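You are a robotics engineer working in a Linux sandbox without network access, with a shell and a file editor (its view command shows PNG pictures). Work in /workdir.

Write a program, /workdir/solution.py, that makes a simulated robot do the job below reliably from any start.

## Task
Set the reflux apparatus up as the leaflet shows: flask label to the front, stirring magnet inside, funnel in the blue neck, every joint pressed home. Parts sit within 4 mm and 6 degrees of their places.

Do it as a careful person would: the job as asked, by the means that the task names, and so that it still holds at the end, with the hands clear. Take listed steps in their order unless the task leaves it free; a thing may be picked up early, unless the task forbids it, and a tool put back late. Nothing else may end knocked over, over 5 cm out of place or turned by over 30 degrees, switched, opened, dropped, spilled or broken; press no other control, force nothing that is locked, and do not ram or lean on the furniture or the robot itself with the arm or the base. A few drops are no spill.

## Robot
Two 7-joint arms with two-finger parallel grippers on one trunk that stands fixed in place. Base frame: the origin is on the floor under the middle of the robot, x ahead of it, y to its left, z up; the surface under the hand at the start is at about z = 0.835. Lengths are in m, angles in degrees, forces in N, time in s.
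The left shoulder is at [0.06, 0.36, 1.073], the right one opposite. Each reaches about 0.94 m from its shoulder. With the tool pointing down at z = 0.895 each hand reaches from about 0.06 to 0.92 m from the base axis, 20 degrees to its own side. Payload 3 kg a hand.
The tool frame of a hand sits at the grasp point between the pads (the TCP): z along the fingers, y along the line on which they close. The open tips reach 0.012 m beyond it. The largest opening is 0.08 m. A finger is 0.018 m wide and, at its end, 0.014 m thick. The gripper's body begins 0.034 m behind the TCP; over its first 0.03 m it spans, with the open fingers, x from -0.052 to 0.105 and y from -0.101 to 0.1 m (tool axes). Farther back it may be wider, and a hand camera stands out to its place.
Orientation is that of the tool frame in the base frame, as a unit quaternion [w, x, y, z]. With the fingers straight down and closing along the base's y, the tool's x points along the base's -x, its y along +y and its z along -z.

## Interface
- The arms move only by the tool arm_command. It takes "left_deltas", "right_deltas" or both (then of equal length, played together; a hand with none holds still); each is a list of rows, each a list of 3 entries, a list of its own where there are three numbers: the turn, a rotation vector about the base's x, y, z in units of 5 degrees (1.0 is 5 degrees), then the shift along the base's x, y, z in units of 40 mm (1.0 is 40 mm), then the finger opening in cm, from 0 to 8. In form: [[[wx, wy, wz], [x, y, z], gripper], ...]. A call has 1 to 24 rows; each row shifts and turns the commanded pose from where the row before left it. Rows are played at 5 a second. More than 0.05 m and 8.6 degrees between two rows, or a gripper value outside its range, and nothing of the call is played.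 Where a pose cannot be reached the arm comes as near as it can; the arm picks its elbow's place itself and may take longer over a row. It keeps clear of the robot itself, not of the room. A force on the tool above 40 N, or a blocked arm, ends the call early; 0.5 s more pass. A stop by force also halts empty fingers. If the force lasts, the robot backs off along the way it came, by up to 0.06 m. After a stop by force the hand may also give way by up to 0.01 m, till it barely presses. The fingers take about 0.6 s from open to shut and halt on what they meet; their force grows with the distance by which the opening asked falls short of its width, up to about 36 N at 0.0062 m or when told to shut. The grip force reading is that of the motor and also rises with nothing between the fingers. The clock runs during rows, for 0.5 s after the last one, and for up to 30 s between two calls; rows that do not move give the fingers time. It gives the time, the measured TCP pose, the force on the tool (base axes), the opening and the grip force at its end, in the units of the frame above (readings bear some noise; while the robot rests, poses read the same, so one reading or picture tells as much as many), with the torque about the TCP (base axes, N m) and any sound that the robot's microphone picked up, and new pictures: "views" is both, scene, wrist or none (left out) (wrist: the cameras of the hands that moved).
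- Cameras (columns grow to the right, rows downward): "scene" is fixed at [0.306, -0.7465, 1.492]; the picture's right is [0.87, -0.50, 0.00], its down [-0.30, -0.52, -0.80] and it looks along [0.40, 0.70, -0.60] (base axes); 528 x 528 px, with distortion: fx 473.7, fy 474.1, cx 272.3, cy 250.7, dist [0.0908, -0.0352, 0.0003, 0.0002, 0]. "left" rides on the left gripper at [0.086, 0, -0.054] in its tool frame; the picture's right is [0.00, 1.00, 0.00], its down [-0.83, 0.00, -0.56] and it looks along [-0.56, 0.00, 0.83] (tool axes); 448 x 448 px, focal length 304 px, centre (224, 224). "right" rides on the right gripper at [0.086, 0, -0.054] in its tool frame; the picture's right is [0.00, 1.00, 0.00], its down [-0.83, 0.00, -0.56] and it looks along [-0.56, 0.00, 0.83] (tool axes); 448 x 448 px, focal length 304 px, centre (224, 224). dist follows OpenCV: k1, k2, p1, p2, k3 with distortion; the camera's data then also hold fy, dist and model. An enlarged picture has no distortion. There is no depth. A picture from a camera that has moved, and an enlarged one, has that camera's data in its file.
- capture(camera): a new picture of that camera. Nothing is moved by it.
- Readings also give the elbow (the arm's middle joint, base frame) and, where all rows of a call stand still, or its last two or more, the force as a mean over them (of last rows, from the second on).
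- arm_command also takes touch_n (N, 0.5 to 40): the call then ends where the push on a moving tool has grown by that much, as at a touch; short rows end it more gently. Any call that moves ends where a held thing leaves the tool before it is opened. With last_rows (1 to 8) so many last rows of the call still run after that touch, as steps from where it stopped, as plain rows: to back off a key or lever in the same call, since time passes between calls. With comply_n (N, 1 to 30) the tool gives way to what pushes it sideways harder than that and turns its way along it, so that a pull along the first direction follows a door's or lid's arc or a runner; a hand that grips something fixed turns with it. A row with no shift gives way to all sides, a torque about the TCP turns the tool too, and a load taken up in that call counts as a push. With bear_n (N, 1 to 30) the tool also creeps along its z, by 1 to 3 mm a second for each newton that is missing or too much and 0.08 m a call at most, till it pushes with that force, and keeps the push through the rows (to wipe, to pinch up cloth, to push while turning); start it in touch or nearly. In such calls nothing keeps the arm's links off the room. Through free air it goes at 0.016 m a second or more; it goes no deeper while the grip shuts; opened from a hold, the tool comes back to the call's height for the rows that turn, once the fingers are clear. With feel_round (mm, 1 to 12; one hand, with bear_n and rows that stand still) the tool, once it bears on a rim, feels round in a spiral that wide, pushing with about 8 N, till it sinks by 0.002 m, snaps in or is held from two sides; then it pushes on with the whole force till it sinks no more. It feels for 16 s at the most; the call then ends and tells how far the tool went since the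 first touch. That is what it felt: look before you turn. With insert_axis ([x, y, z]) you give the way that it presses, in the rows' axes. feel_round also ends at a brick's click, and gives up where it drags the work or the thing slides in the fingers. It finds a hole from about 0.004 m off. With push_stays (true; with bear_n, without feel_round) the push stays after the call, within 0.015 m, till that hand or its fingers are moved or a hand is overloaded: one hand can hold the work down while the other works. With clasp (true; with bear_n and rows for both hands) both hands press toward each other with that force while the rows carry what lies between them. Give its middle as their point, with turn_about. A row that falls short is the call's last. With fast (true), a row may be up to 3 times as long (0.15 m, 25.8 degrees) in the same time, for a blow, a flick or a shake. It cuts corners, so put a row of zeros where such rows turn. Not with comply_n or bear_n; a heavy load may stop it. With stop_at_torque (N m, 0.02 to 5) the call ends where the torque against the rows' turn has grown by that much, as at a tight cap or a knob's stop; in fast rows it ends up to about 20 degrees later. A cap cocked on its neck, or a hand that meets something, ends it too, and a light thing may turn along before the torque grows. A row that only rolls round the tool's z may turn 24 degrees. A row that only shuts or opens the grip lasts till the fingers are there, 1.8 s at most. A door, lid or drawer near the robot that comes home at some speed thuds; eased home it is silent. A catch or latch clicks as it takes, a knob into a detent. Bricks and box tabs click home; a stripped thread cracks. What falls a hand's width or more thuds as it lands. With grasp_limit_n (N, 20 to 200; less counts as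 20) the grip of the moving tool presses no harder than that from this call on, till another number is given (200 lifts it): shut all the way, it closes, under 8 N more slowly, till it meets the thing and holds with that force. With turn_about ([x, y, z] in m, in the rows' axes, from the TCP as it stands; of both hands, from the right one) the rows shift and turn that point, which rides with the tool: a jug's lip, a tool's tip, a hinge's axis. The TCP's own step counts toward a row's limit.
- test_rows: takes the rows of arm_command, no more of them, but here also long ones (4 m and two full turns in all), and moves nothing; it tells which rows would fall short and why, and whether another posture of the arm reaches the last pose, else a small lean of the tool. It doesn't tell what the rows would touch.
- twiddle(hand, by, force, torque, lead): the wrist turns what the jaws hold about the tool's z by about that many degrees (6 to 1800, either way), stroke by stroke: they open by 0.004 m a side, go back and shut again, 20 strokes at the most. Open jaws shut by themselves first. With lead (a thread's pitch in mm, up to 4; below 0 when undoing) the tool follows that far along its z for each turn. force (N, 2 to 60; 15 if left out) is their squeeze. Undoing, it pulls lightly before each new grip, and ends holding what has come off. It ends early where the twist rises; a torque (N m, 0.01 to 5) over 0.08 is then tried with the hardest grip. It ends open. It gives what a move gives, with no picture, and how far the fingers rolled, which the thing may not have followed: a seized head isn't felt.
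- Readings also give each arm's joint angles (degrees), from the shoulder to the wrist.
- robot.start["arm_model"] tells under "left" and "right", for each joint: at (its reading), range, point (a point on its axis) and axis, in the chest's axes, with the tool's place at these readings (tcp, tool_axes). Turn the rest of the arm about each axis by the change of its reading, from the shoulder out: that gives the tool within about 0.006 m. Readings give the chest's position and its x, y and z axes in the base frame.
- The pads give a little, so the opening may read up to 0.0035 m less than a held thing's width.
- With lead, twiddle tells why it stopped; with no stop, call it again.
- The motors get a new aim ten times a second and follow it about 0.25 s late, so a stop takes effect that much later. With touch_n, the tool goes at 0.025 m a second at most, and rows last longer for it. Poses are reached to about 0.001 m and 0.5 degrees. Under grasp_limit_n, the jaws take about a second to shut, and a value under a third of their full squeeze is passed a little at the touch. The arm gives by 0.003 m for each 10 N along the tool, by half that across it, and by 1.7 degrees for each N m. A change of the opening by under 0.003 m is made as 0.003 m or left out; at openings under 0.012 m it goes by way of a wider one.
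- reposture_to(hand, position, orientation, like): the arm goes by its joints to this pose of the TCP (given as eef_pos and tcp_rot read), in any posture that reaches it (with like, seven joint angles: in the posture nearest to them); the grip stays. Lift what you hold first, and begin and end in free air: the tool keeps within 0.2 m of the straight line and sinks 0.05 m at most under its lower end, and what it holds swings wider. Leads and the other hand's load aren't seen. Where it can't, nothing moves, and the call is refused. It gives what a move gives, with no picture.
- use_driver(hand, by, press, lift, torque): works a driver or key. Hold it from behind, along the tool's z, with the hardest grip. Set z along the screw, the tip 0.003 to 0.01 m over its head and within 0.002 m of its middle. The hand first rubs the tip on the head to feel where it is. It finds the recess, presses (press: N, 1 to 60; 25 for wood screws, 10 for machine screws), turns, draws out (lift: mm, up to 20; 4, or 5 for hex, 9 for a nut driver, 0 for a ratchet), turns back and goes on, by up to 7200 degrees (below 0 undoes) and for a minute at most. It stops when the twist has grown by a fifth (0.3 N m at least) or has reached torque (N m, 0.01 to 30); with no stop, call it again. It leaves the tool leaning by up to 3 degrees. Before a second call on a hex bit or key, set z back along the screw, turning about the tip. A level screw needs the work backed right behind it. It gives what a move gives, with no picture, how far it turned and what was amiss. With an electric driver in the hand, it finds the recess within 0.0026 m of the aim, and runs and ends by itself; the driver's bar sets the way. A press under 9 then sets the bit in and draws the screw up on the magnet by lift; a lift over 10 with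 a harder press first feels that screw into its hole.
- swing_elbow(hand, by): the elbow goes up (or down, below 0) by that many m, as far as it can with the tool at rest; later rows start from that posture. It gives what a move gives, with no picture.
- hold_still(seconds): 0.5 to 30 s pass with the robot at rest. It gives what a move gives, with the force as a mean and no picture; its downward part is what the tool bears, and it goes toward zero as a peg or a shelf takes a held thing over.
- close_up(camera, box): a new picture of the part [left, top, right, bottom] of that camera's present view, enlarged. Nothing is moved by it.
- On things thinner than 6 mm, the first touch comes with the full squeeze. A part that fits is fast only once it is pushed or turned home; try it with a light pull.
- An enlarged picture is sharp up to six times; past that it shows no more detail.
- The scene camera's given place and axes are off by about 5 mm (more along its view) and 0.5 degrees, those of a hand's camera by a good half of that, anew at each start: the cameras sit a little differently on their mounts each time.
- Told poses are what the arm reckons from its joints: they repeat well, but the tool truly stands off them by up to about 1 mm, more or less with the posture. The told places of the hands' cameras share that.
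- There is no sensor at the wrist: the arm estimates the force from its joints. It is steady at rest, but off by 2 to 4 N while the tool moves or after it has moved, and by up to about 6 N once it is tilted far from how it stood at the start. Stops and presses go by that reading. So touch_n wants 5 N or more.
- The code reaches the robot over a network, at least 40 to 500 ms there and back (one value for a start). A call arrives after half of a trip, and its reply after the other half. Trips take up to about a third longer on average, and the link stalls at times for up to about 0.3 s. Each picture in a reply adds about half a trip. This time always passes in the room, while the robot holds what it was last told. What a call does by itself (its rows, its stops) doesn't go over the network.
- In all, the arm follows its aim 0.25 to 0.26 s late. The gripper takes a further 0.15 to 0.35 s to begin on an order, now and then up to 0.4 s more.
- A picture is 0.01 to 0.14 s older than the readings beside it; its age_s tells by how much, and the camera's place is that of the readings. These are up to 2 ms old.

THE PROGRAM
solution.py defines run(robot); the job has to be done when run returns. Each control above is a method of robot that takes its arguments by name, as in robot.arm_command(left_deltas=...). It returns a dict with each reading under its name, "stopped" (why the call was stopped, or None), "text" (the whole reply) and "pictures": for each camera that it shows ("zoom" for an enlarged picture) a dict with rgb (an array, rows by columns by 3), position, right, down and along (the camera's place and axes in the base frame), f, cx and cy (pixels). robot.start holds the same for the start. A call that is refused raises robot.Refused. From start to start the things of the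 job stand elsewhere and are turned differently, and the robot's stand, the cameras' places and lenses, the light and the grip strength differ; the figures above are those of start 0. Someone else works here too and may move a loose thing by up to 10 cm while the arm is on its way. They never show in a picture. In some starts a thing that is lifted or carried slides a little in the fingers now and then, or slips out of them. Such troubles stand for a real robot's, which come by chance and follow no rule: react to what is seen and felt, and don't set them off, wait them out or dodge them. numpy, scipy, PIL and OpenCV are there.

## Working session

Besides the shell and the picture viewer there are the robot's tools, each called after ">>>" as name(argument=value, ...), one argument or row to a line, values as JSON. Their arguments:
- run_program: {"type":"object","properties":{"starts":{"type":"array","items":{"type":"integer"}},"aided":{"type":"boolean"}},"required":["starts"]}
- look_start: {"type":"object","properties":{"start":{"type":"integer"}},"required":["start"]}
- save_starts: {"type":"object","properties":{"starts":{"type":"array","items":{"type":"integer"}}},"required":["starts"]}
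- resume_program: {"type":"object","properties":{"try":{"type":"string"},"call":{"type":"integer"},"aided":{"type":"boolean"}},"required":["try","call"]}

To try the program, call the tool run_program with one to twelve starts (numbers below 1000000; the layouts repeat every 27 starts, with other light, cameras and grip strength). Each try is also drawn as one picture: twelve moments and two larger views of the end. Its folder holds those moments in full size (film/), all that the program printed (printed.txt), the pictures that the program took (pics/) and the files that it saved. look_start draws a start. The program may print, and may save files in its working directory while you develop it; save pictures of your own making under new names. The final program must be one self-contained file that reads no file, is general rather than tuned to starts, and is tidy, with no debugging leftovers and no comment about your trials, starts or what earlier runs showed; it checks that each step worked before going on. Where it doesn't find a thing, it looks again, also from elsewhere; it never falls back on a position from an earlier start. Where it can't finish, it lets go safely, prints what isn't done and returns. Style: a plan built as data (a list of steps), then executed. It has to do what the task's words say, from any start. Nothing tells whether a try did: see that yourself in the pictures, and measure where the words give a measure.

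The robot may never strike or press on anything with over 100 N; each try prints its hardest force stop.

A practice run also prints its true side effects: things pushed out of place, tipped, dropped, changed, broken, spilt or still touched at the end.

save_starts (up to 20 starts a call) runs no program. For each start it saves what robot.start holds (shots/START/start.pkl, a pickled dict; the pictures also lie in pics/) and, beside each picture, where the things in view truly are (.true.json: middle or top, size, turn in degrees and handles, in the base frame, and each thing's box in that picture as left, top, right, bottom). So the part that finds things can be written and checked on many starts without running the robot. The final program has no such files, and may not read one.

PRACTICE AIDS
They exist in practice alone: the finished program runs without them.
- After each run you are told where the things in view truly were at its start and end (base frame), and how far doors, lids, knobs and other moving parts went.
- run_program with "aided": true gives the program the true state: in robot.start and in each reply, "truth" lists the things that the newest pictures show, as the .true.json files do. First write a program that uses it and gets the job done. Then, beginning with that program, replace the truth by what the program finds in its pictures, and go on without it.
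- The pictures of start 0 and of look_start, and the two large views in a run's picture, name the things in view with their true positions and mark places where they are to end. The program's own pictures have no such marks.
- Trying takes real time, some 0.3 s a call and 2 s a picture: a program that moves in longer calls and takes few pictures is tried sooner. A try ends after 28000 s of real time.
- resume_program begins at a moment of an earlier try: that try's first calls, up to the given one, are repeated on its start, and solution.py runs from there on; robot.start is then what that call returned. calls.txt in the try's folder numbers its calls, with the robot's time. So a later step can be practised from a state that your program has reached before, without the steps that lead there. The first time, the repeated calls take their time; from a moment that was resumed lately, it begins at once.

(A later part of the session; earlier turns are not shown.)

```bash
cd /workdir; cat src/g_plan.py
```

```text
# ---------------------------------------------------------------- planning

SLIM, WIDE = 8 * MM, 20 * MM
HOVER = 0.07
RIM_OPENING = 0.045
TRUNK = {"trunk": (Shape().box((-200, -200, 0), (200, 200, 1600), NOTHING), np.eye(4))}

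# One way to hold a part at a pose. key is the same for grasps that the part's symmetry makes alike;
# away leads from the tool's pose to where the open hand comes from, and rise to where the part is free.
Hold = collections.namedtuple("Hold", "cost hand key grasp width opening tool q away rise")
Grasps = collections.namedtuple("Grasps", "frames widths costs keys")
Stroke = collections.namedtuple("Stroke", "worth hand tools q")


def round_grasps(name, grips, pitches):
    """For each grasp across a part's axis: the tool's frame at a point of the part, that point, the width and a cost.

    A thin stem may also be pinched askew; it turns as the pads close.
    """
    for (point, radius), pitch, flip, skew in itertools.product(grips, pitches, (0, 180), (0, 20, -20, 40, -40)):
        lever = np.linalg.norm(point - PARTS[name].shape.middle) * (name != "thermometer")
        if (pitch or not flip) and (skew == 0 or radius < 3 * MM):
            yield (frame(turn(EX, skew) @ turn(EY, pitch) @ DOWN @ turn(EZ, flip)), point,
                   2 * radius + 28 * MM * np.tan(np.radians(abs(skew))),
                   2.0 * lever + 0.3 * (np.hypot(*point[:2]) > 0) + 0.002 * pitch + 0.01 * abs(skew))


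def end_grasps(name):
    """The same for the grasps from end to end of a short part, and of the dial's head by its faces."""
    part = PARTS[name]
    low, high = (82 * MM, 94 * MM) if name == "dial" else np.array(part.shape.bounds)[:, 2]
    for flip, aside, pitch in itertools.product((90, -90), (0, 3.5, -3.5, 6, -6), part.lying) if high - low < 0.06 else ():
        offset = frame(p=np.multiply((aside, 0, -12 * (name == "dial")), MM))
        yield (frame(turn(EY, pitch) @ DOWN @ turn(EZ, flip)) @ offset, (low + high) / 2 * EZ,
               high - low + 0.25 * abs(90 - pitch) * MM, 0.5 + 0.06 * abs(aside))


@functools.cache
def grasps_of(name, spare=False):
    """The tool frames, in a part's own axes, in which the pads hold it and nothing else of the hand touches it.

    The spare ones are for moving a part that is hard to get at; it cannot be put in its place with them.
    """
    part, rows, rolls = PARTS[name], [], np.arange(0.0, 360, 7.5 if spare else 15)
    if spare:
        kinds = [*round_grasps(name, part.grips, (120, 135)), *round_grasps(name, part.spare, range(50, 131, 20)),
                 *end_grasps(name)]
    else:
        kinds = round_grasps(name, part.grips, range(60, 121, 15) if name == "magnet" else range(0, 106, 15))
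    for kind, ((tool, point, width, cost), depth) in enumerate(itertools.product(kinds, (0, 3.5, 6.5))):
        if depth == 0 or (depth < 6 or not spare) and (width < 0.028 or name == "dial"):
            rows += [(frame(turn(EZ, roll), point) @ backed(tool, PAD + depth * MM), width,
                      cost + (0.04 if width > 0.008 else 0.1) * depth, (spare, kind, roll if part.period == 360 else 0))
                     for roll in rolls]
    frames, widths, costs, keys = zip(*rows)
    frames, widths, costs = np.array(frames), np.array(widths), np.array(costs)
    fits = np.flatnonzero(World().plus(name, np.eye(4)).hand_gap(frames, widths + 3 * MM, MM) > 0.4 * MM)
    return Grasps(frames[fits], widths[fits], costs[fits], [keys[k] for k in fits])


def squeezed(grasp):
    """The grasp that comes about when the closing pads have turned the part's axis into their plane."""
    closing = grasp[:3, 1]
    if abs(closing[2]) > 0.9:
        return grasp
    level = unit(closing * (1, 1, 0))
    R = turn(np.cross(closing, level) + 1e-12, angle_between(closing, level))
    return turned_about(grasp, R, apply(grasp, 1.5 * PAD * EZ))


def upright_roll(name, T):
    """A pose of a part that may be held at any roll, rolled so that its x axis points upward."""
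    return T if PARTS[name].period == 360 else frame(axes_from(T[:3, 2], EZ), T[:3, 3])


def resting_turns(name, T):
    """The orientations, but for their heading, in which a part that is at a pose may be left on the counter."""
    lying = axes_from(turn(EY, PARTS[name].lying[-1]) @ EZ, EZ)
    roll = angle_about(T[:3, 2], axes_from(T[:3, 2], EZ)[:, 0], T[:3, 0])
    if name in ("funnel", "condenser"):
        rolls = [np.sign(roll) * np.clip(abs(roll), 75, 105)] if abs(T[2, 2]) < 0.35 else [90, -90]
    else:
        rolls = [{"stopper": 22.5, "flask": roll}.get(name, 0)]
    return np.array([*(lying @ turn(EZ, rolls)), *[np.eye(3)] * (name in ("flask", "sleeve"))])


def carried(name, before, after):
    """The least motion that takes a part from one pose to another that looks the same as the second."""
    if PARTS[name].period == 360:
        return after @ inverse(before)
    middle = PARTS[name].shape.middle * EZ
    R = turn(np.cross(before[:3, 2], after[:3, 2]) + 1e-12, angle_between(before[:3, 2], after[:3, 2]))
    return frame(R, apply(after, middle) - R @ apply(before, middle))


def corners(tools):
    """Of a series of poses, the first, the last and those at which the way changes."""
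    steps = inverse(tools[:-1]) @ tools[1:]
    return tools[np.r_[True, abs(steps[1:] - steps[:-1]).max((1, 2)) > 0.005, True]]


def chosen(grasps, keys):
    picked = [k for k, key in enumerate(grasps.keys) if key in keys]
    return Grasps(*(column[picked] for column in grasps[:3]), [grasps.keys[k] for k in picked])


def only(grasp, width):
    return Grasps(grasp[None], np.array([width]), np.zeros(1), [None])


def as_held(name, grasp, width):
    """A grasp that the hand has; all round the part's axis, unless the part has a front."""
    frames = frame(turn(EZ, np.arange(0, 360, 360 if PARTS[name].period == 360 else 10))) @ grasp
    return Grasps(frames, np.full(len(frames), width), np.zeros(len(frames)), [None] * len(frames))


def cheapest_first(holds, surcharges):
    return sorted((hold._replace(cost=hold.cost + extra) for hold, extra in zip(holds, surcharges)), key=lambda hold: hold.cost)


def best_pair(first, second):
    """The cheapest two holds, one of each list, that are the same grasp of the same hand."""
    best = {(hold.hand, hold.key): hold for hold in reversed(second)}
    pairs = [(hold, best[hold.hand, hold.key]) for hold in first if (hold.hand, hold.key) in best]
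    return min(pairs, key=lambda pair: pair[0].cost + pair[1].cost, default=None)


class Planner:
    """Grasps, viewpoints and routes that keep the arms clear of what is known."""

    def __init__(self, arms):
        self.arms = arms
        self.rng = np.random.default_rng(2)

    def arm_gap(self, hand, q, world):
        centres, radii = self.arms[hand].balls(q)
        return world.clearance(centres, radii, 0.04)

    def postures(self, hand, world, tools, offsets=(), least=8 * MM):
        """The easiest posture for each pose from which the tool can also move by each offset, and its cost."""
        arm = self.arms[hand]
        q, cost = arm.postures(tools, 4)
        for offset in (None, *offsets):
            n, k = np.nonzero(np.isfinite(cost))
            there, strain = q[n, k], 0
            if offset is not None:
                there, strain = arm.follow(there, shifted(tools[n], np.broadcast_to(offset, (len(tools), 3))[n]))
            gap = self.arm_gap(hand, there, world)
            cost[n, k] += np.where(gap > least, 0.4 * strain + 0.3 * ramp(gap, 0.04, 0.008), np.inf)
        best = cost.argmin(1)
        return q[np.arange(len(q)), best], cost.min(1)

    def holds(self, name, T, grasps, world, rise, hands=HANDS, least=1.2 * MM):
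        """The ways to hold a part at a pose and to raise it from there, the cheapest first."""
        world = world.without(name)
        above, tools = world.without("counter"), T @ grasps.frames
        k = np.flatnonzero((tools[:, 2, 2] < 0.3) & (tools[:, 2, 3] > TABLE) & ((tools @ MOUNT)[:, 2, 3] > TABLE + 0.03))
        low = np.zeros(len(tools))
        low[k] = world.only("counter").hand_gap(tools[k], grasps.widths[k] + WIDE, 4 * MM)
        k = k[low[k] > least]
        gap = np.full(len(k), 0.012)
        for height in np.linspace(0, rise, 2 + int(rise / 0.035)):
            gap = np.minimum(gap, above.hand_gap(shifted(tools[k], height * EZ), grasps.widths[k] + SLIM, 0.012))
            k, gap = k[gap > least], gap[gap > least]
        away, opening = np.zeros((len(k), 3)), np.zeros(len(k))
        for (margin, room), upward in itertools.product(((WIDE, 3 * MM), (SLIM, least)), (False, True)):
            todo = np.flatnonzero(opening == 0)
            way = HOVER * (np.tile(EZ, (len(k), 1)) if upward else -tools[k, :3, 2])
            for share in (0, 0.15, 0.3, 0.65, 1):
                poses, openings = shifted(tools[k[todo]], share * way[todo]), grasps.widths[k[todo]] + margin
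                free = above.hand_gap(poses, openings, 4 * MM) > np.minimum(gap[todo], room) - 0.1 * MM
                free[free] = World().plus(name, T).hand_gap(poses[free], openings[free], MM) > least - MM
                todo = todo[free]
            away[todo], opening[todo] = way[todo], grasps.widths[k[todo]] + margin
        k, gap, away, opening = (column[opening > 0] for column in (k, gap, away, opening))
        base = (grasps.costs[k] + 0.8 * ramp(gap, 0.012, 0.001) ** 2 + 0.4 * ramp(low[k], 3.5 * MM, MM)
                + 0.15 * (opening < grasps.widths[k] + WIDE))
        holds = []
        for hand in hands if len(k) else ():
            q, cost = self.postures(hand, world, tools[k], (away, rise * EZ), 5 * MM + 3 * least)
            holds += [Hold(base[i] + 0.6 * cost[i], hand, grasps.keys[k[i]], grasps.frames[k[i]], grasps.widths[k[i]],
                           opening[i], tools[k[i]], q[i], away[i], rise) for i in np.flatnonzero(np.isfinite(cost))]
        return sorted(holds, key=lambda hold: hold.cost)

    def picks(self, name, T, world, grasps=None):
        """The ways to pick a part up from a pose; those cost more in which the hand's camera does not see it."""
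        T = upright_roll(name, T)
        foot = apply(T, PARTS[name].shape.skin(0.008))[:, 2].min()
        rise = 0.035 + max(TABLE + 0.05 - foot, 0) * (0.4 if abs(T[2, 2]) < 0.7 else 1)
        holds = self.holds(name, T, grasps or grasps_of(name), world, rise)
        eyes = np.reshape([(hold.tool @ MOUNT)[:3, 3] + share * hold.away for hold in holds for share in (0, 1)], (-1, 3))
        blind = hidden(screens_for(name, world), apply(T, PARTS[name].shape.middle), eyes).reshape(-1, 2) @ (0.25, 0.5)
        return cheapest_first(holds, blind)

    def any_free(self, holds, world):
        """Whether one of the better holds keeps well clear of these things."""
        holds = [hold for hold in holds if hold.cost < holds[0].cost + 0.8][:30]
        tools, aways, openings = (np.array([getattr(hold, key) for hold in holds]) for key in ("tool", "away", "opening"))
        gaps = np.minimum(world.hand_gap(tools, openings, 0.008), world.hand_gap(shifted(tools, aways), openings, 0.008))
        return any(gap > 6 * MM and self.arm_gap(hold.hand, hold.q, world) > 0.02 for gap, hold in zip(gaps, holds))

    def stroke(self, series, world, opening):
        """Of several series of tool poses, the part of one that a hand can best follow from its start."""
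        best = None
        for tools, worth in series:
            clear = world.hand_gap(np.r_[[backed(tools[0], HOVER), backed(tools[0], HOVER / 2)], tools], opening, 4 * MM)
            tools = tools[:max(0, np.r_[clear > 2 * MM, False].argmin() - 2)]
            for hand in HANDS if len(tools) > 1 else ():
                (q,), (cost,) = self.postures(hand, world, tools[:1], [-HOVER * tools[0, :3, 2]])
                there = q
                for count, tool in enumerate(tools[1:] if np.isfinite(cost) else (), 2):
                    there, strain = self.arms[hand].follow(there, tool)
                    if strain > 0.8 or self.arm_gap(hand, there, world) < 8 * MM:
                        break
                    cost = max(cost, strain)
                    if best is None or worth[count - 1] - 0.3 * cost > best.worth:
                        best = Stroke(worth[count - 1] - 0.3 * cost, hand, tools[:count], q)
        return best

    def slides(self, name, T, world):
        """Ways to slide a lying part along its axis and to turn it that end where there is room to take it.

        Each is a series of level frames at the part's thickest place; the shortest come first.
        """
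        part, others = PARTS[name], world.without(name, "counter")
        point, radius = max(part.grips, key=lambda grip: (grip[1], -np.linalg.norm(grip[0] - part.shape.middle)))
        start = frame(turn(EZ, heading(T[:3, 2])), apply(T, point))
        skin = part.shape.skin(0.006)
        body = apply(inverse(start) @ T, skin[::1 + len(skin) // 150])
        least = min(others.clearance(apply(start, body)) - 1.5 * MM, 0.0)
        steps = np.array([frame(p=0.01 * EX), frame(p=-0.01 * EX), frame(turn(EZ, 15)), frame(turn(EZ, -15))])
        takes = frame(turn(EZ, [0, 180]) @ DOWN, 7 * MM * EZ)
        paths, seen = [[start]], set()
        for _ in range(26):
            ends = (np.array([path[-1] for path in paths])[:, None] @ steps).reshape(-1, 4, 4)
            fresh = []
            for k, end in enumerate(ends):
                cell = (*np.rint((end[:2, 3] - start[:2, 3]) / 0.009), round(heading(end[:3, 0] @ start[:3, :3]) / 15) % 24)
                if cell not in seen and on_counter(world, end[:3, 3], min(0.04, edge_gap(world, start[:3, 3]) - MM)):
                    seen.add(cell)
                    fresh.append(k)
            fresh = np.array(fresh, int)
            fresh = fresh[others.clearance(apply(ends[fresh], body), cap=2 * MM) > least]
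            if len(fresh) == 0:
                return
            paths = [paths[k // 4] + [ends[k]] for k in fresh]
            room = others.hand_gap((ends[fresh, None] @ takes).reshape(-1, 4, 4), 2 * radius + WIDE, 6 * MM)
            roomy = (room.reshape(-1, 2).max(1) > 5 * MM) & (ends[fresh, 0, 3] < 0.82)
            yield from (shifted(np.array(path), (TABLE + 2 * radius - start[2, 3]) * EZ)
                        for path, fine in zip(paths, roomy) if fine)

    def nudge(self, name, T, world):
        """A stroke of the shut fingertips, pressed on a lying part, that brings it toward a roomier place."""
        best, spins = None, turn(EZ, [90, -90, 60, -60, 120, -120, 30, -30, 150, -150, 0, 180]) @ DOWN
        paths = (path for path in itertools.islice(self.slides(name, T, world), 0, 150, 3)
                 if self.picks(name, path[-1] @ inverse(path[0]) @ T, world))
        paths = list(itertools.islice(paths, 8))
        asides = frame(p=np.vstack([np.zeros(3), turn(EZ, np.arange(0, 360, 45)) @ EX * 3.5 * MM]))
        for lean, path in itertools.product((0, 12, 24), paths):
            path = path @ asides[world.without(name, "counter").clearance((path[0] @ asides)[:, None, :3, 3], cap=0.014).argmax()]
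            worth = np.linspace(0, 1, len(path)) + (np.arange(len(path)) == len(path) - 1) - 0.01 * lean
            series = [(backed(frame(turn(EY, -lean) @ path[:, :3, :3] @ spin, path[:, :3, 3]), TIP), worth - 0.03 * (k // 2))
                      for k, spin in enumerate(spins)]
            stroke = self.stroke(series, world.without(name), 0)
            if stroke and (best is None or stroke.worth > best.worth):
                best = stroke
            if best and best.worth > 1.2:
                break
        return best

    def haul(self, start, goal, world):
        """A stroke that takes the block by its rim toward a pose; where it is far, the hand leans forward."""
        def left(T):
            return np.dot(separation(T, goal), (10, 1 / 60))
        others, ways, best = world.without("block"), [], None
        skin = PARTS["block"].shape.skin(0.012)
        for end in (goal, frame(start[:3, :3], goal[:3, 3]), blend(frame(start[:3, :3], goal[:3, 3]), goal, 0.3)):
            poses = np.array([blend(start, end, share) for share in np.linspace(0, 1, 2 + int(8 * left(start)))])
            gaps = others.without("counter").clearance(apply(poses, skin))
            ways.append(poses[:np.r_[gaps > min(gaps[0] - 2 * MM, 2 * MM), False].argmin()])
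        for lean, step in ((0, 90), (15, 30), (28, 30), (40, 30)):
            tools = start @ frame(turn(EZ, np.arange(0, 360, step)))[:, None] @ frame(turn(EZ, [90, -90]) @ DOWN, (0.056, 0, 0.033))
            rims = inverse(start) @ frame(turn(EY, -lean) @ tools[..., :3, :3], tools[..., :3, 3]).reshape(-1, 4, 4)
            rims = rims[World().plus("block", np.eye(4)).hand_gap(rims, RIM_OPENING) > 1.5 * MM]
            stroke = self.stroke([(poses @ rim, [left(start) - left(T) + (left(T) < 0.01) for T in poses])
                                  for poses in ways for rim in rims], others, RIM_OPENING)
            if stroke and (best is None or stroke.worth > best.worth):
                best = stroke
            if best and best.worth > 0.3:
                break
        return best

    def spots(self, name, T, world, hands):
        """Poses in which to put a part down on the counter with room around it, the handiest first."""
        part, room = PARTS[name], world.pose("racks")[:3, 3]
        turns = (turn(EZ, np.arange(0, 360, 30))[:, None] @ resting_turns(name, T)).reshape(-1, 3, 3)
        skin = part.shape.skin(0.008)
        heights = room[2] - (turns @ part.shape.skin(0.003).T)[:, 2].min(1)
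        places = room[:2] + grid(-0.04, 0.33, -0.17, 0.7, 0.03)
        others = world.without(name, "counter")
        places = places[others.clearance(np.c_[places, np.full(len(places), TABLE + 0.012)][:, None], cap=0.05) > 0.03]
        origins = np.c_[-(turns @ (part.shape.middle * EZ))[:, :2], heights]
        poses = frame(turns, np.c_[places, np.zeros(len(places))][:, None] + origins).reshape(-1, 4, 4)
        points = apply(poses, skin[::1 + len(skin) // 120])
        gap = others.clearance(points, cap=0.06)
        inside = edge_gap(world, points).min(1)
        middles = apply(poses, part.shape.middle)
        reach = np.min([np.linalg.norm((middles - self.arms[hand].shoulder)[:, :2], axis=1) for hand in hands], 0)
        cost = (ramp(gap, 0.06, 0.015) + ramp(inside, 0.06, 0.02) + 1.5 * ramp(reach, 0.66, 0.86)
                + 0.1 * self.rng.random(len(poses)))
        uses, picked = collections.Counter(), []
        for k in np.argsort(cost):
            if gap[k] > 0.015 and inside[k] > 0.02 and uses[k % len(turns)] < 4 and all(
                    np.linalg.norm(middles[k] - middles[j]) > 0.08 for j in picked if (j - k) % len(turns) == 0):
                uses[k % len(turns)] += 1
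                picked.append(k)
        return [(poses[k], cost[k]) for k in picked]

    def relay(self, name, T, picks, seats, world, future, zones):
        """A hold and a spot to put the part down at, from where it can best go on to one of the seats in the future."""
        def alike(holds):
            return chosen(grasps_of(name, holds[0].key[0]), {hold.key for hold in holds})
        best, found = (np.inf, None, None), 0
        hands = {hold.hand for hold in picks}
        for pose, cost in self.spots(name, T, world.joined(zones), hands) if picks else ():
            if cost > best[0] or found >= 5:
                break
            first = best_pair(picks, self.holds(name, shifted(pose, 1.5 * MM * EZ), alike(picks), world, 0.05, hands))
            if first:
                second = seats and best_pair(self.picks(name, pose, future, alike(seats)), seats)
                found += bool(second)
                cost += sum(hold.cost for hold in first) + (sum(hold.cost for hold in second) if second else 20)
                best = min(best, (cost, first[0], pose), key=lambda option: option[0])
        return best

    def viewpoints(self, hand, points, world, screens, distances, elevations):
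        """Tool poses from which the hand's camera sees the points: costs, bearings, poses and postures."""
        target, cameras, bearings, costs = np.mean(points, 0), [], [], []
        for bearing, elevation in itertools.product(range(0, 360, 15), elevations):
            R = turn(EZ, bearing) @ turn(EY, elevation) @ axes_from(EX, -EY)
            eye = target - distances[0] * R[:, 2]
            unseen = np.mean(first_hits(screens, eye, unit(points - eye)) < np.linalg.norm(points - eye, axis=1) - 4 * MM)
            behind = target + R[:, 2] * (target[2] - TABLE) / -R[2, 2]
            glare = elevation < 10 or not on_counter(world, behind) or np.min(first_hits(
                [world.things[name] for name in ("leaflet", "balance", "racks")], target, R[None, :, 2])) < 9
            if unseen < 0.5:
                for distance, roll in itertools.product(distances, (0, 45, -45, 90, -90, 135, -135, 180)):
                    cameras.append(frame(R @ turn(EZ, roll), target - distance * R[:, 2]))
                    bearings.append(bearing)
                    costs.append(4 * unseen + 0.5 * glare + 2 * (distance - distances[0]))
        tools = np.reshape(cameras, (-1, 4, 4)) @ inverse(MOUNT)
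        gap = world.joined(TRUNK).hand_gap(tools, 0.08)
        k = np.flatnonzero(gap > 0.018)
        q, strain = self.postures(hand, world, tools[k])
        fine = np.isfinite(strain)
        return (np.array(costs)[k] + strain)[fine], np.array(bearings)[k][fine], tools[k][fine], q[fine]

    def view_sets(self, hand, q_now, points, world, screens, pointer, barred):
        """Pairs of viewpoints that look from well apart, the best first.

        pointer: None, or one more point that each of them should see, with the things that may hide it;
        barred: a list, which may grow meanwhile, of postures to which there is no way.
        """
        costs, bearings, tools, q = self.viewpoints(hand, points, world, screens, (0.24, 0.31), (5, 20, 35, 50))
        if pointer and len(tools):
            costs = costs + 0.8 * hidden(pointer[1], pointer[0], (tools @ MOUNT)[:, :3, 3])
        k = np.argsort(costs + 0.002 * abs(q - q_now).max(1))[:400]
        costs, bearings, tools, q = costs[k], bearings[k], tools[k], q[k]
        apart = abs(np.sin(np.radians(bearings[:, None] - bearings)))
        total = (costs[:, None] + costs + 2.5 * (1 - apart) + 0.004 * abs(q[:, None] - q).max(2)
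                 + 0.002 * abs(q - q_now).max(1)[:, None] + np.where(apart < 0.45, np.inf, 0))
        for _ in range(12):
            for posture in barred:
                near = abs(q - posture).max(1) < 35
                total[near], total[:, near] = np.inf, np.inf
            if not np.isfinite(total).any():
                return
            i, j = np.unravel_index(total.argmin(), total.shape)
            yield [(tools[i], q[i]), (tools[j], q[j])]
            total[np.ix_(abs(q - q[i]).max(1) < 40, abs(q - q[j]).max(1) < 40)] = np.inf

    def route(self, hand, start, goal, world, opening, load=None):
        """Postures that lead from one posture to another, with the load (points in tool axes) kept low."""
        arm = self.arms[hand]
        point = np.zeros(3) if load is None else load.mean(0)
        ends = apply(arm.pose(np.array([start, goal])), point)
        s = np.linspace(0, 1, int(np.clip(abs(goal - start).max() / 4 + np.linalg.norm(ends[1] - ends[0]) / 0.02, 8, 70)))
        arch = np.minimum(np.sin(np.pi * s) * 1.8, 1)[:, None]
        eased = (s * s * (3 - 2 * s))[:, None]

        def gaps(q):
            tools = arm.pose(q)
            gap = np.minimum(world.hand_gap(tools, opening), self.arm_gap(hand, q, world.without("trunk")))
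            return gap if load is None else np.minimum(gap, world.clearance(apply(tools, load), cap=0.02))

        first, last = gaps(np.array([start, goal])) - 2.5 * MM
        if last < -4 * MM:
            return None
        brink = min(edge_gap(world, ends).min(), 0.03) - 5 * MM if load is not None else -np.inf
        best = (-np.inf, None)
        bulges = [(0, 0, lift) for lift in (0, 0.03, 0.06, 0.1)]
        bulges += [(-back, side, lift) for lift in (0, 0.05, 0.1, 0.16, 0.24) for back in (0, 0.08, 0.16)
                   for side in (0, 0.08 * SIDE[hand], -0.08 * SIDE[hand]) if back or side or lift > 0.1]
        for k, bulge in enumerate(bulges + list(self.rng.uniform((-0.25, -0.2, 0), (0.05, 0.2, 0.3), (80, 3)))):
            swing = self.rng.standard_normal(7) * (0, 0, 20, 0, 35, 25, 35) * (k >= len(bulges))
            share = eased if k else s[:, None]
            q = start + (goal - start) * share + np.sin(np.pi * s)[:, None] * swing
            q = arm.nudge(q, point, ends[0] + (ends[1] - ends[0]) * share + arch * bulge)
            q[0], q[-1] = start, goal
            track = apply(arm.pose(q), point)
            if abs(np.diff(q, axis=0)).max() > 20 or (k < 60 and edge_gap(world, track).min() < brink):
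                continue
            run = np.r_[0, np.cumsum(np.linalg.norm(np.diff(track, axis=0), axis=1))]
            need = np.minimum(0.017, np.minimum(first + 0.15 * run, last + 0.15 * (run[-1] - run)))
            spare = (gaps(q) - need).min()
            if spare >= 0:
                return q
            best = max(best, (spare, q), key=lambda option: option[0])
        return best[1] if best[0] > -6 * MM else None


def first_hits(things, eye, rays):
    """The distance along each ray to the first of the placed shapes."""
    return np.min([shape.cast(apply(inverse(T), eye), rays @ T[:3, :3])[0] for shape, T in things]
                  + [np.full(len(rays), 9.0)], 0)


def hidden(things, point, eyes):
    """Whether one of the placed shapes lies between a point and each of the eyes."""
    return first_hits(things, point, unit(eyes - point)) < np.linalg.norm(eyes - point, axis=1)


def edge_gap(world, point):
    """How far a point lies within the counter's edges."""
    x, y = np.moveaxis(point[..., :2] - world.pose("racks")[:2, 3], -1, 0)
    return np.min([x - COUNTER_FRONT, 0.5 - x, y - COUNTER_END, 1.2 - y], 0)


def on_counter(world, point, margin=0.0):
    return edge_gap(world, point) > margin
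```

```bash
cd /workdir; cat src/h_rig.py src/i_bench.py
```

```text
# ---------------------------------------------------------------- the robot

OPEN = 0.08
YIELD = 0.2 * MM
FINGER_BOXES = ([10, 290, 160, 440], [288, 290, 438, 440])


class Trouble(Exception):
    """Something did not go as planned; the step may be tried again."""


class NoWay(Trouble):
    """An arm cannot get to a pose; nothing has been touched."""


class Hemmed(Trouble):
    """The fingers cannot get at a part."""


class Replan(Trouble):
    """A closer look has shown that the move has to be planned anew."""

    def __str__(self):
        return "the plan no longer fits"


class Rig:
    """The robot's readings, cameras and plain motions. It counts the joints that snap home and those that pop."""

    def __init__(self, robot):
        self.robot, self.readings = robot, dict(robot.start)
        self.arms = {hand: Arm(robot.start, hand) for hand in HANDS}
        self.lenses = {hand: Lens() for hand in HANDS}
        self.aim = {hand: self.tool(hand) for hand in HANDS}
        self.jaws = {hand: OPEN for hand in HANDS}
        self.snaps = self.pops = 0

    def call(self, control, **arguments):
        try:
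            reply = getattr(self.robot, control)(**arguments)
        except self.robot.Refused as refusal:
            raise NoWay(f"{control} was refused ({refusal})") from refusal
        self.readings.update(reply)
        sounds = str(reply.get("heard"))
        self.snaps, self.pops = self.snaps + sounds.count("snap"), self.pops + sounds.count("pop")
        return reply

    def tool(self, hand):
        w, x, y, z = self.readings[hand + "_tcp_rot"]
        return frame(Rotation.from_quat([x, y, z, w]).as_matrix(), self.readings[hand + "_eef_pos"])

    def joints(self, hand):
        return np.array(self.readings[hand + "_joint angles"], float)

    def width(self, hand):
        return self.readings[hand + "_grip_width"]

    def force(self, hand):
        return np.array(self.readings[hand + "_ft_force"], float)

    def body(self, hand):
        """One arm and its hand as things to keep clear of."""
        return {hand + " arm": (Balls(*self.arms[hand].balls(self.joints(hand))), np.eye(4)),
                hand + " hand": (hand_shape(2 * round(self.width(hand) / MM / 2)), self.tool(hand))}

    def move(self, hand, goal, step=0.02, rest=0, gently=0.0, **options):
        """Move the tool in a straight line, by so far in a row, and then rest for some rows. Gives the last reply.

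        gently: how much of the way's end to take in very short rows.
        """
        start = self.aim[hand]
        distance, angle = separation(start, goal)
        slow = min(gently / (distance + 1e-9), 0.9)
        counts = int(max(1, np.ceil(distance / step), np.ceil(angle / (200 * step)))), int(np.ceil(slow * distance / (1.5 * MM)))
        spin = np.degrees(rotvec(goal[:3, :3] @ start[:3, :3].T)) / 5
        shift = (goal[:3, 3] - start[:3, 3]) / 0.04
        rows = [[(spin * share / count).tolist(), (shift * share / count).tolist(), self.jaws[hand] * 100]
                for share, count in zip((1 - slow, slow), counts) for _ in range(count)] + self.still(hand) * rest
        for first in range(0, len(rows), 24):
            reply = self.call("arm_command", **{hand + "_deltas": rows[first:first + 24]}, **options)
            if reply["stopped"]:
                self.aim[hand] = self.tool(hand)
                return reply
        self.aim[hand] = goal
        return reply

    def still(self, hand):
        return [[[0, 0, 0], [0, 0, 0], self.jaws[hand] * 100]]

    def grip(self, hand, opening, **options):
        """Open or shut the fingers and give their opening."""
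        self.jaws[hand] = float(np.clip(opening, 0, OPEN))
        self.call("arm_command", **{hand + "_deltas": self.still(hand) * 4}, **options)
        return self.width(hand)

    def sink(self, hand, goal, point):
        """Go down to a pose in short steps, each of which sets right how far a point of the tool has strayed.

        Gives the force that the tool bears idle.
        """
        lead, forces = np.zeros(3), []
        for height in np.multiply((8, 4, 0, 3, 0, 3, 0), MM):
            step = shifted(goal, height * EZ)
            self.move(hand, shifted(step, lead), 0.006, rest=1)
            forces.append(self.force(hand))
            error = (apply(step, point) - apply(self.tool(hand), point)) * (1, 1, 0)
            if height == 0 and np.linalg.norm(error) < 0.5 * MM:
                break
            lead = np.clip(lead + 0.8 * error, -3 * MM, 3 * MM)
        return np.mean(forces, 0)

    def feel(self, hand):
        """Let a held part that bears on a rim feel round for the opening."""
        self.call("arm_command", **{hand + "_deltas": self.still(hand) * 3}, bear_n=7, feel_round=3, insert_axis=[0, 0, -1])
        self.aim[hand] = self.tool(hand)

    def give_way(self, hand, wanted, drop, **options):
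        """Go down by so much, and a little sideways toward where the tool bears the wanted force."""
        aside = np.clip(YIELD * (self.force(hand) - wanted), -MM, MM) * (1, 1, 0)
        return self.move(hand, shifted(self.aim[hand], aside - drop * EZ), 0.006, rest=2, **options)

    def relax(self, hand, pose):
        """Take the push off the tool: aim at a pose, but at the height where the tool is."""
        self.move(hand, shifted(pose, (self.tool(hand)[2, 3] - pose[2, 3]) * EZ), 0.004, rest=1)

    def travel(self, hand, path, goal):
        """Follow a path of postures by the joints, in legs that keep close to it, and end at the goal."""
        arm, at = self.arms[hand], 0
        while at < len(path) - 1:
            to = at + 1
            while to < len(path) - 1 and self.straight(arm, path[at:to + 2]):
                to += 1
            pose = goal if to == len(path) - 1 else arm.pose(path[to])
            reply = self.call("reposture_to", hand=hand, position=pose[:3, 3].tolist(), like=path[to].tolist(),
                              orientation=np.roll(Rotation.from_matrix(pose[:3, :3]).as_quat(), 1).tolist())
            self.aim[hand] = self.tool(hand) if reply["stopped"] else pose
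            if reply["stopped"]:
                raise Trouble(f"the {hand} arm was stopped on its way ({reply['stopped']})")
            at = to

    @staticmethod
    def straight(arm, path):
        """Whether turning the joints evenly from the first posture to the last stays near the ones between."""
        span = path[-1] - path[0]
        even = path[0] + np.clip((path - path[0]) @ span / (span @ span + 1e-9), 0, 1)[:, None] * span
        corners = np.array([(0, 0, 0.05), (0.1, 0.1, -0.06), (0.1, -0.1, -0.06)])
        stray = np.linalg.norm(apply(arm.pose(even), corners) - apply(arm.pose(path), corners), axis=-1)
        return abs(span).max() < 60 and stray.max() < 7 * MM

    def look(self, hand, centre=None, radius=0.0, box=None):
        """A view from a hand's camera: the whole picture, or a close-up of a box or of a ball in the room."""
        if centre is not None:
            x, y, depth = apply(inverse(self.tool(hand) @ MOUNT), centre)
            half = int(np.clip(304 * radius / max(depth, 0.02), 38, 224))
            u, v = np.clip(np.array([x, y]) * 304 / max(depth, 0.02) + 224, half, 448 - half).astype(int).tolist()
            box = [u - half, v - half, u + half, v + half] if half < 200 else None
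        if box:
            picture = self.call("close_up", camera=hand, box=box)["pictures"]["zoom"]
        else:
            picture = self.call("capture", camera=hand)["pictures"][hand]
        fingers = hand_shape(round(self.width(hand) / MM), False), self.tool(hand)
        return View(picture, self.tool(hand)[:3, 3], self.lenses[hand], [fingers, *self.body(OTHER[hand]).values()])

    def calibrate(self, views, close_ups):
        """Find how the hands' cameras truly sit, and set the given views (hand, view) right."""
        for hand in HANDS:
            self.lenses[hand].tcp = find_tcp([view for side, view in views if side == hand], close_ups[hand], self.width(hand))
        for hand, R in find_turns(views, self.lenses).items():
            self.lenses[hand].turn = R
        for hand, view in views:
            view.pose = self.lenses[hand].pose(view.told_axes, view.tcp)


# ---------------------------------------------------------------- keeping track of things

PARK = {hand: frame(DOWN, (0.40, 0.42 * SIDE[hand], 1.2)) for hand in HANDS}
STATIONS = {hand: [frame(turn(EZ, yaw) @ DOWN, (x, y, 1.14)) for x, y, yaw in stations] for hand, stations in (
    ("right", [(0.56, -0.50, 0), (0.56, -0.22, 0), (0.69, -0.10, -90), (0.70, -0.36, -90), (0.70, -0.40, 0),
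               (0.70, -0.58, 90), (0.70, -0.30, 90), (0.69, -0.12, 20)]),
    ("left", [(0.56, 0.27, 0), (0.56, 0.0, 0), (0.69, 0.08, 90), (0.70, 0.22, 0), (0.70, 0.36, -90), (0.69, 0.10, -90)]))}
SURE, PLAUSIBLE, FAINT = 0.42, 0.28, 0.21
SOFT = ("sleeve", "bung")

Held = collections.namedtuple("Held", "hand name grasp width")


def best_fit(name, T, fit_from, swung=()):
    """The best fit from a pose and its look-alikes. fit_from takes a pose and how much wider to search, 0 to 1.

    Where that is not sure, wider searches have their say, and those from the swung poses.
    """
    fit, flipped = fit_from(T, 0), variants(name, T)[1:]
    rivals = [fit_from(start, 0) for start in flipped]
    if name == "flask" or better(fit, rivals, 0).quality < SURE + 0.1:
        fit = better(fit, [fit_from(T, 1), *(fit_from(start, 0.3) for start in swung)], 0.04)
        rivals += [fit_from(start, 1) for start in flipped]
    fit = better(fit, rivals, 0.08)
    return best_roll(name, fit, lambda start: fit_from(start, 0))


class Bench:
    """Knows where things are, looks for them again when they have moved, and takes the arms past them."""

    def __init__(self, robot):
        self.rig = Rig(robot)
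        self.planner = Planner(self.rig.arms)
        self.world = World()
        self.tower = ["block"]
        self.lost = set()
        self.held = None
        self.barred = []

    def loose(self):
        return [name for name in PARTS if name in self.world.things and name not in self.tower]

    def middle(self, name):
        return apply(self.world.pose(name), PARTS[name].shape.middle)

    def held_pose(self):
        return self.rig.tool(self.held.hand) @ inverse(self.held.grasp)

    def put(self, name, T):
        """Note a part's pose; the whole tower goes along with any of its parts."""
        if name in self.tower and name in self.world.things:
            change = T @ inverse(self.world.pose(name))
            for other in self.tower:
                self.world.put(other, change @ self.world.pose(other))
        self.world.put(name, T)

    def around(self, hand):
        """All that a hand has to keep clear of."""
        world = self.world.joined(self.rig.body(OTHER[hand]))
        return world.plus(self.held.name, self.held_pose()) if self.held and self.held.hand != hand else world

    def go(self, hand, tool, q):
        """Take a hand, and what it holds, to a pose with about this posture."""
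        load = None
        if self.held and self.held.hand == hand:
            skin = PARTS[self.held.name].shape.skin(0.008)
            load = apply(inverse(self.held.grasp), skin[::1 + len(skin) // 200])
        path = self.planner.route(hand, self.rig.joints(hand), self.rig.arms[hand].follow(q, tool)[0],
                                  self.around(hand).joined(TRUNK), self.rig.width(hand), load)
        if path is None:
            raise NoWay(f"the {hand} hand finds no free way")
        self.rig.travel(hand, path, tool)
        self.rig.move(hand, tool)

    def reach(self, hand, tool):
        """Take a hand to a pose in its easiest posture."""
        (q,), (cost,) = self.planner.postures(hand, self.around(hand), tool[None])
        if not np.isfinite(cost):
            raise NoWay(f"the {hand} hand cannot reach a pose")
        self.go(hand, tool, q)

    def park(self, hand):
        if separation(self.rig.tool(hand), PARK[hand])[0] > 0.02:
            self.reach(hand, PARK[hand])

    def survey(self):
        """Look over the whole counter, set the cameras right and find the room and the parts."""
        views, close_ups = [], {hand: [] for hand in HANDS}
        for hand, stations in STATIONS.items():
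            self.rig.move(OTHER[hand], PARK[OTHER[hand]], 0.04)
            for k, station in enumerate(stations):
                self.rig.move(hand, station, 0.04, rest=1)
                views.append((hand, self.rig.look(hand)))
                close_ups[hand] += [self.rig.look(hand, box=box) for box in FINGER_BOXES if k in (1, 2)]
        self.rig.move(hand, PARK[hand], 0.04)
        self.rig.calibrate(views, close_ups)
        views = [view for _, view in views]
        racks = Search(views, World()).racks()
        if racks.quality < 0.3:
            raise Trouble("the racks are not to be seen")
        self.world = World({name: (shape, racks.pose) for name, shape in FURNITURE.items()})
        self.world.things["leaflet"] = (LEAFLET, Search(views, self.world).leaflet().pose)
        self.lost = set(PARTS)
        self.search(list(PARTS), views)
        self.find_lost()

    def search(self, names, views, last=None):
        """Search views for lost parts. One that shows faintly, or seems to lean, stays lost till a closer look agrees."""
        search = Search(views, self.world.without(*names, *(self.tower if "block" in names else ())))
        for name in names:
            fit, merit = search.block() if name == "block" else search.part(name, last)
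            again = name in self.world.things and alike(PARTS[name], fit.pose, self.world.pose(name), 6 * MM)
            settled = last is not None or at_rest(name, fit.pose, self.world) is not None
            if (merit > SURE and settled) or (again and merit > FAINT and fit.quality > SURE):
                self.lost.discard(name)
            if name not in self.lost or (merit > FAINT and name not in self.world.things):
                self.put(name, fit.pose)
                search.world.put(name, fit.pose)
                search.explain(name)

    def search_nearby(self):
        """Look for each lost part round the place where it last was."""
        for name in [name for name in PARTS if name in self.lost and name in self.world.things]:
            last, views = self.world.pose(name), []
            for view in self.views_of(self.middle(name) * (1, 1, 0) + (TABLE + 0.03) * EZ):
                views.append(view)
                if len(views) in (3, 6):
                    self.search([name], views, last)
                if name not in self.lost:
                    break

    def find_lost(self):
        """Look for the lost parts nearby, and then all over the counter. What is not found is struck off."""
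        self.search_nearby()
        if self.lost:
            self.world = self.world.without(*(self.lost - {"block"}))
            self.search([name for name in PARTS if name in self.lost], list(self.views_of_all()))
            self.search_nearby()
            self.world, self.lost = self.world.without(*(self.lost - {"block"})), self.lost & {"block"}

    def find(self, name):
        """Make sure that the block and a part are known."""
        self.lost |= {name, "block"} - set(self.world.things) - {self.held and self.held.name}
        self.find_lost()
        if self.lost or not (self.held or name in self.world.things):
            raise Trouble(f"the {'block' if self.lost else name} is not to be found")

    def free_hands(self):
        return [hand for hand in HANDS if not (self.held and self.held.hand == hand)]

    def views_of(self, centre):
        """Up to six views of a place from all round, taken as they are asked for."""
        hand = max(self.free_hands(), key=lambda hand: SIDE[hand] * centre[1])
        if not self.held:
            self.park(OTHER[hand])
        self.rig.grip(hand, OPEN)
        world, taken = self.around(hand), []
        costs, bearings, tools, q = self.planner.viewpoints(hand, centre + 0.03 * np.vstack([np.eye(3), -np.eye(3)[:2]]), world,
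                                                            screens_for(None, world.without(*self.lost)), (0.28, 0.34), (45, 65))
        while len(taken) < 6 and len(costs) and np.isfinite(costs.min()):
            crowding = sum(ramp(abs(wrap(bearings - bearing)), 110, 0) for bearing in taken)
            k = np.argmin(costs + 3 * crowding + 0.004 * abs(q - self.rig.joints(hand)).max(1))
            costs[abs(q - q[k]).max(1) < 25] = np.inf
            with contextlib.suppress(NoWay):
                self.go(hand, tools[k], q[k])
                taken.append(bearings[k])
                yield self.rig.look(hand)

    def views_of_all(self):
        """Views of the whole counter, each from a little beside the survey's station."""
        for hand in self.free_hands():
            if not self.held:
                self.park(OTHER[hand])
            self.rig.grip(hand, OPEN)
            for station in STATIONS[hand]:
                station = shifted(station, self.planner.rng.uniform(-0.03, 0.03, 3))
                if self.around(hand).hand_gap(station[None], OPEN)[0] > 0.018:
                    with contextlib.suppress(NoWay):
                        self.reach(hand, station)
                        yield self.rig.look(hand)

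    def look_at(self, hand, name, T):
        """A close view of a part at a pose."""
        shape = PARTS[name].shape
        return self.rig.look(hand, apply(T, shape.middle), shape.extent + 0.015)

    def confirm(self, hand, name, shift=2.5 * MM, earlier=()):
        """See that a part, unless it is hidden, is in its place, and note its exact pose; else it is lost. Gives the views."""
        T = self.world.pose(name)
        views = [*earlier, self.look_at(hand, name, T)]
        fit = best_fit(name, T, lambda start, wide: refit(name, start, views, self.world, shift + 4 * MM * wide))
        if len(fit.by_view) and (fit.quality < FAINT or fit.by_view[-1] < FAINT):
            self.lost.add(name)
            raise Trouble(f"the {name} is not where it was")
        if fit.quality > PLAUSIBLE:
            self.put(name, fit.pose)
        return views

    def fit_held(self, views):
        """Measure how the held part sits between the pads, about which it may have swung. Gives the fit's quality."""
        hand, name, _, _ = self.held
        T, tool, part = self.held_pose(), self.rig.tool(hand), PARTS[name]
        closing, pivot = tool[:3, 1], apply(tool, PAD * EZ)
        roll = max(roll_error(name, 2.0), 4 * (name == "flask"))

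        def fit_from(start, wide):
            return fit_pose(part.shape, start, views, np.multiply((1.4, 2.3, 2.3), (1 + 1.5 * wide) * MM),
                            [4.5 + 8 * wide, 1.7 + wide, roll], screens_for(name, self.world),
                            axes_from(start[:3, 2], closing), apply(inverse(start), pivot))

        swings = (-40, -30, -20, -10, 10, 20, 30, 40) if part.shape.extent > 0.04 else ()
        fit = best_fit(name, T, fit_from, [turned_about(T, turn(closing, swing), pivot) for swing in swings])
        if fit.quality > PLAUSIBLE:
            self.held = self.held._replace(grasp=inverse(fit.pose) @ tool)
        return fit.quality

    def stations(self, name, seat, host_top):
        """Pairs of viewpoints from which the other hand sees a held part and its host, clear of the way to the seat."""
        hand, shape, T = OTHER[self.held.hand], PARTS[name].shape, self.held_pose()
        tip = apply(T, shape.bounds[0] * EZ) if name != "magnet" else T[:3, 3]
        points = np.array([host_top, host_top + 4 * MM * EZ, tip, tip + 8 * MM * EZ, apply(T, shape.middle)])
        world = self.around(hand)
        screens = screens_for(name, world.without(PARTS[name].host, "flask", "block"))
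        world = world.joined({(key, share): (body, shifted(pose, share * (seat[:3, 3] - T[:3, 3])))
                              for key, (body, pose) in self.rig.body(self.held.hand).items() for share in (0.5, 1)})
        pointer = None if PARTS[name].pointer is None else (apply(T, PARTS[name].pointer), [*screens, (shape, T)])
        self.barred = []
        return self.planner.view_sets(hand, self.rig.joints(hand), points, world, screens, pointer, self.barred)

    def observe(self, name, stations, mouth):
        """Measure with the other hand's camera how the held part stands over its host."""
        hand, host, groups = OTHER[self.held.hand], PARTS[name].host, []
        shape, T = PARTS[name].shape, self.held_pose()
        low, high = mouth - 0.04 * EZ, apply(T, shape.bounds[1] * EZ)
        radius = max(np.linalg.norm(high - low) / 2 + 0.01, 0.085 * (host in ("block", "flask")))
        for tool, q in stations:
            self.barred.append(q)
            self.go(hand, tool, q)
            self.barred.pop()
            groups.append([self.rig.look(hand, (low + high) / 2, radius)])
            if radius > 0.07 and name != "flask":
                groups[-1].append(self.rig.look(hand, mouth + 0.01 * EZ, 0.035))
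        views = [view for group in groups for view in group]
        others = [*screens_for(host, self.world), (shape, T)]
        fit = fit_upright(host, self.world.pose(host), views, others, 3 * MM)
        if fit.quality < FAINT:
            self.lost.add("block")
            raise Trouble(f"the {host} is not where it was")
        self.put(host, fit.pose)
        for group in groups:
            offset = fit_pose(PARTS[host].shape, fit.pose, group[-1:], [MM, MM, 0.01 * MM], 0.01, others,
                              group[0].pose[:3, :3]).pose[:3, 3] - fit.pose[:3, 3]
            for view in group:
                view.pose = shifted(view.pose, -offset)
        if name not in SOFT:
            views.append(self.look_at(self.held.hand, name, T))
        return self.fit_held(views) > PLAUSIBLE
```

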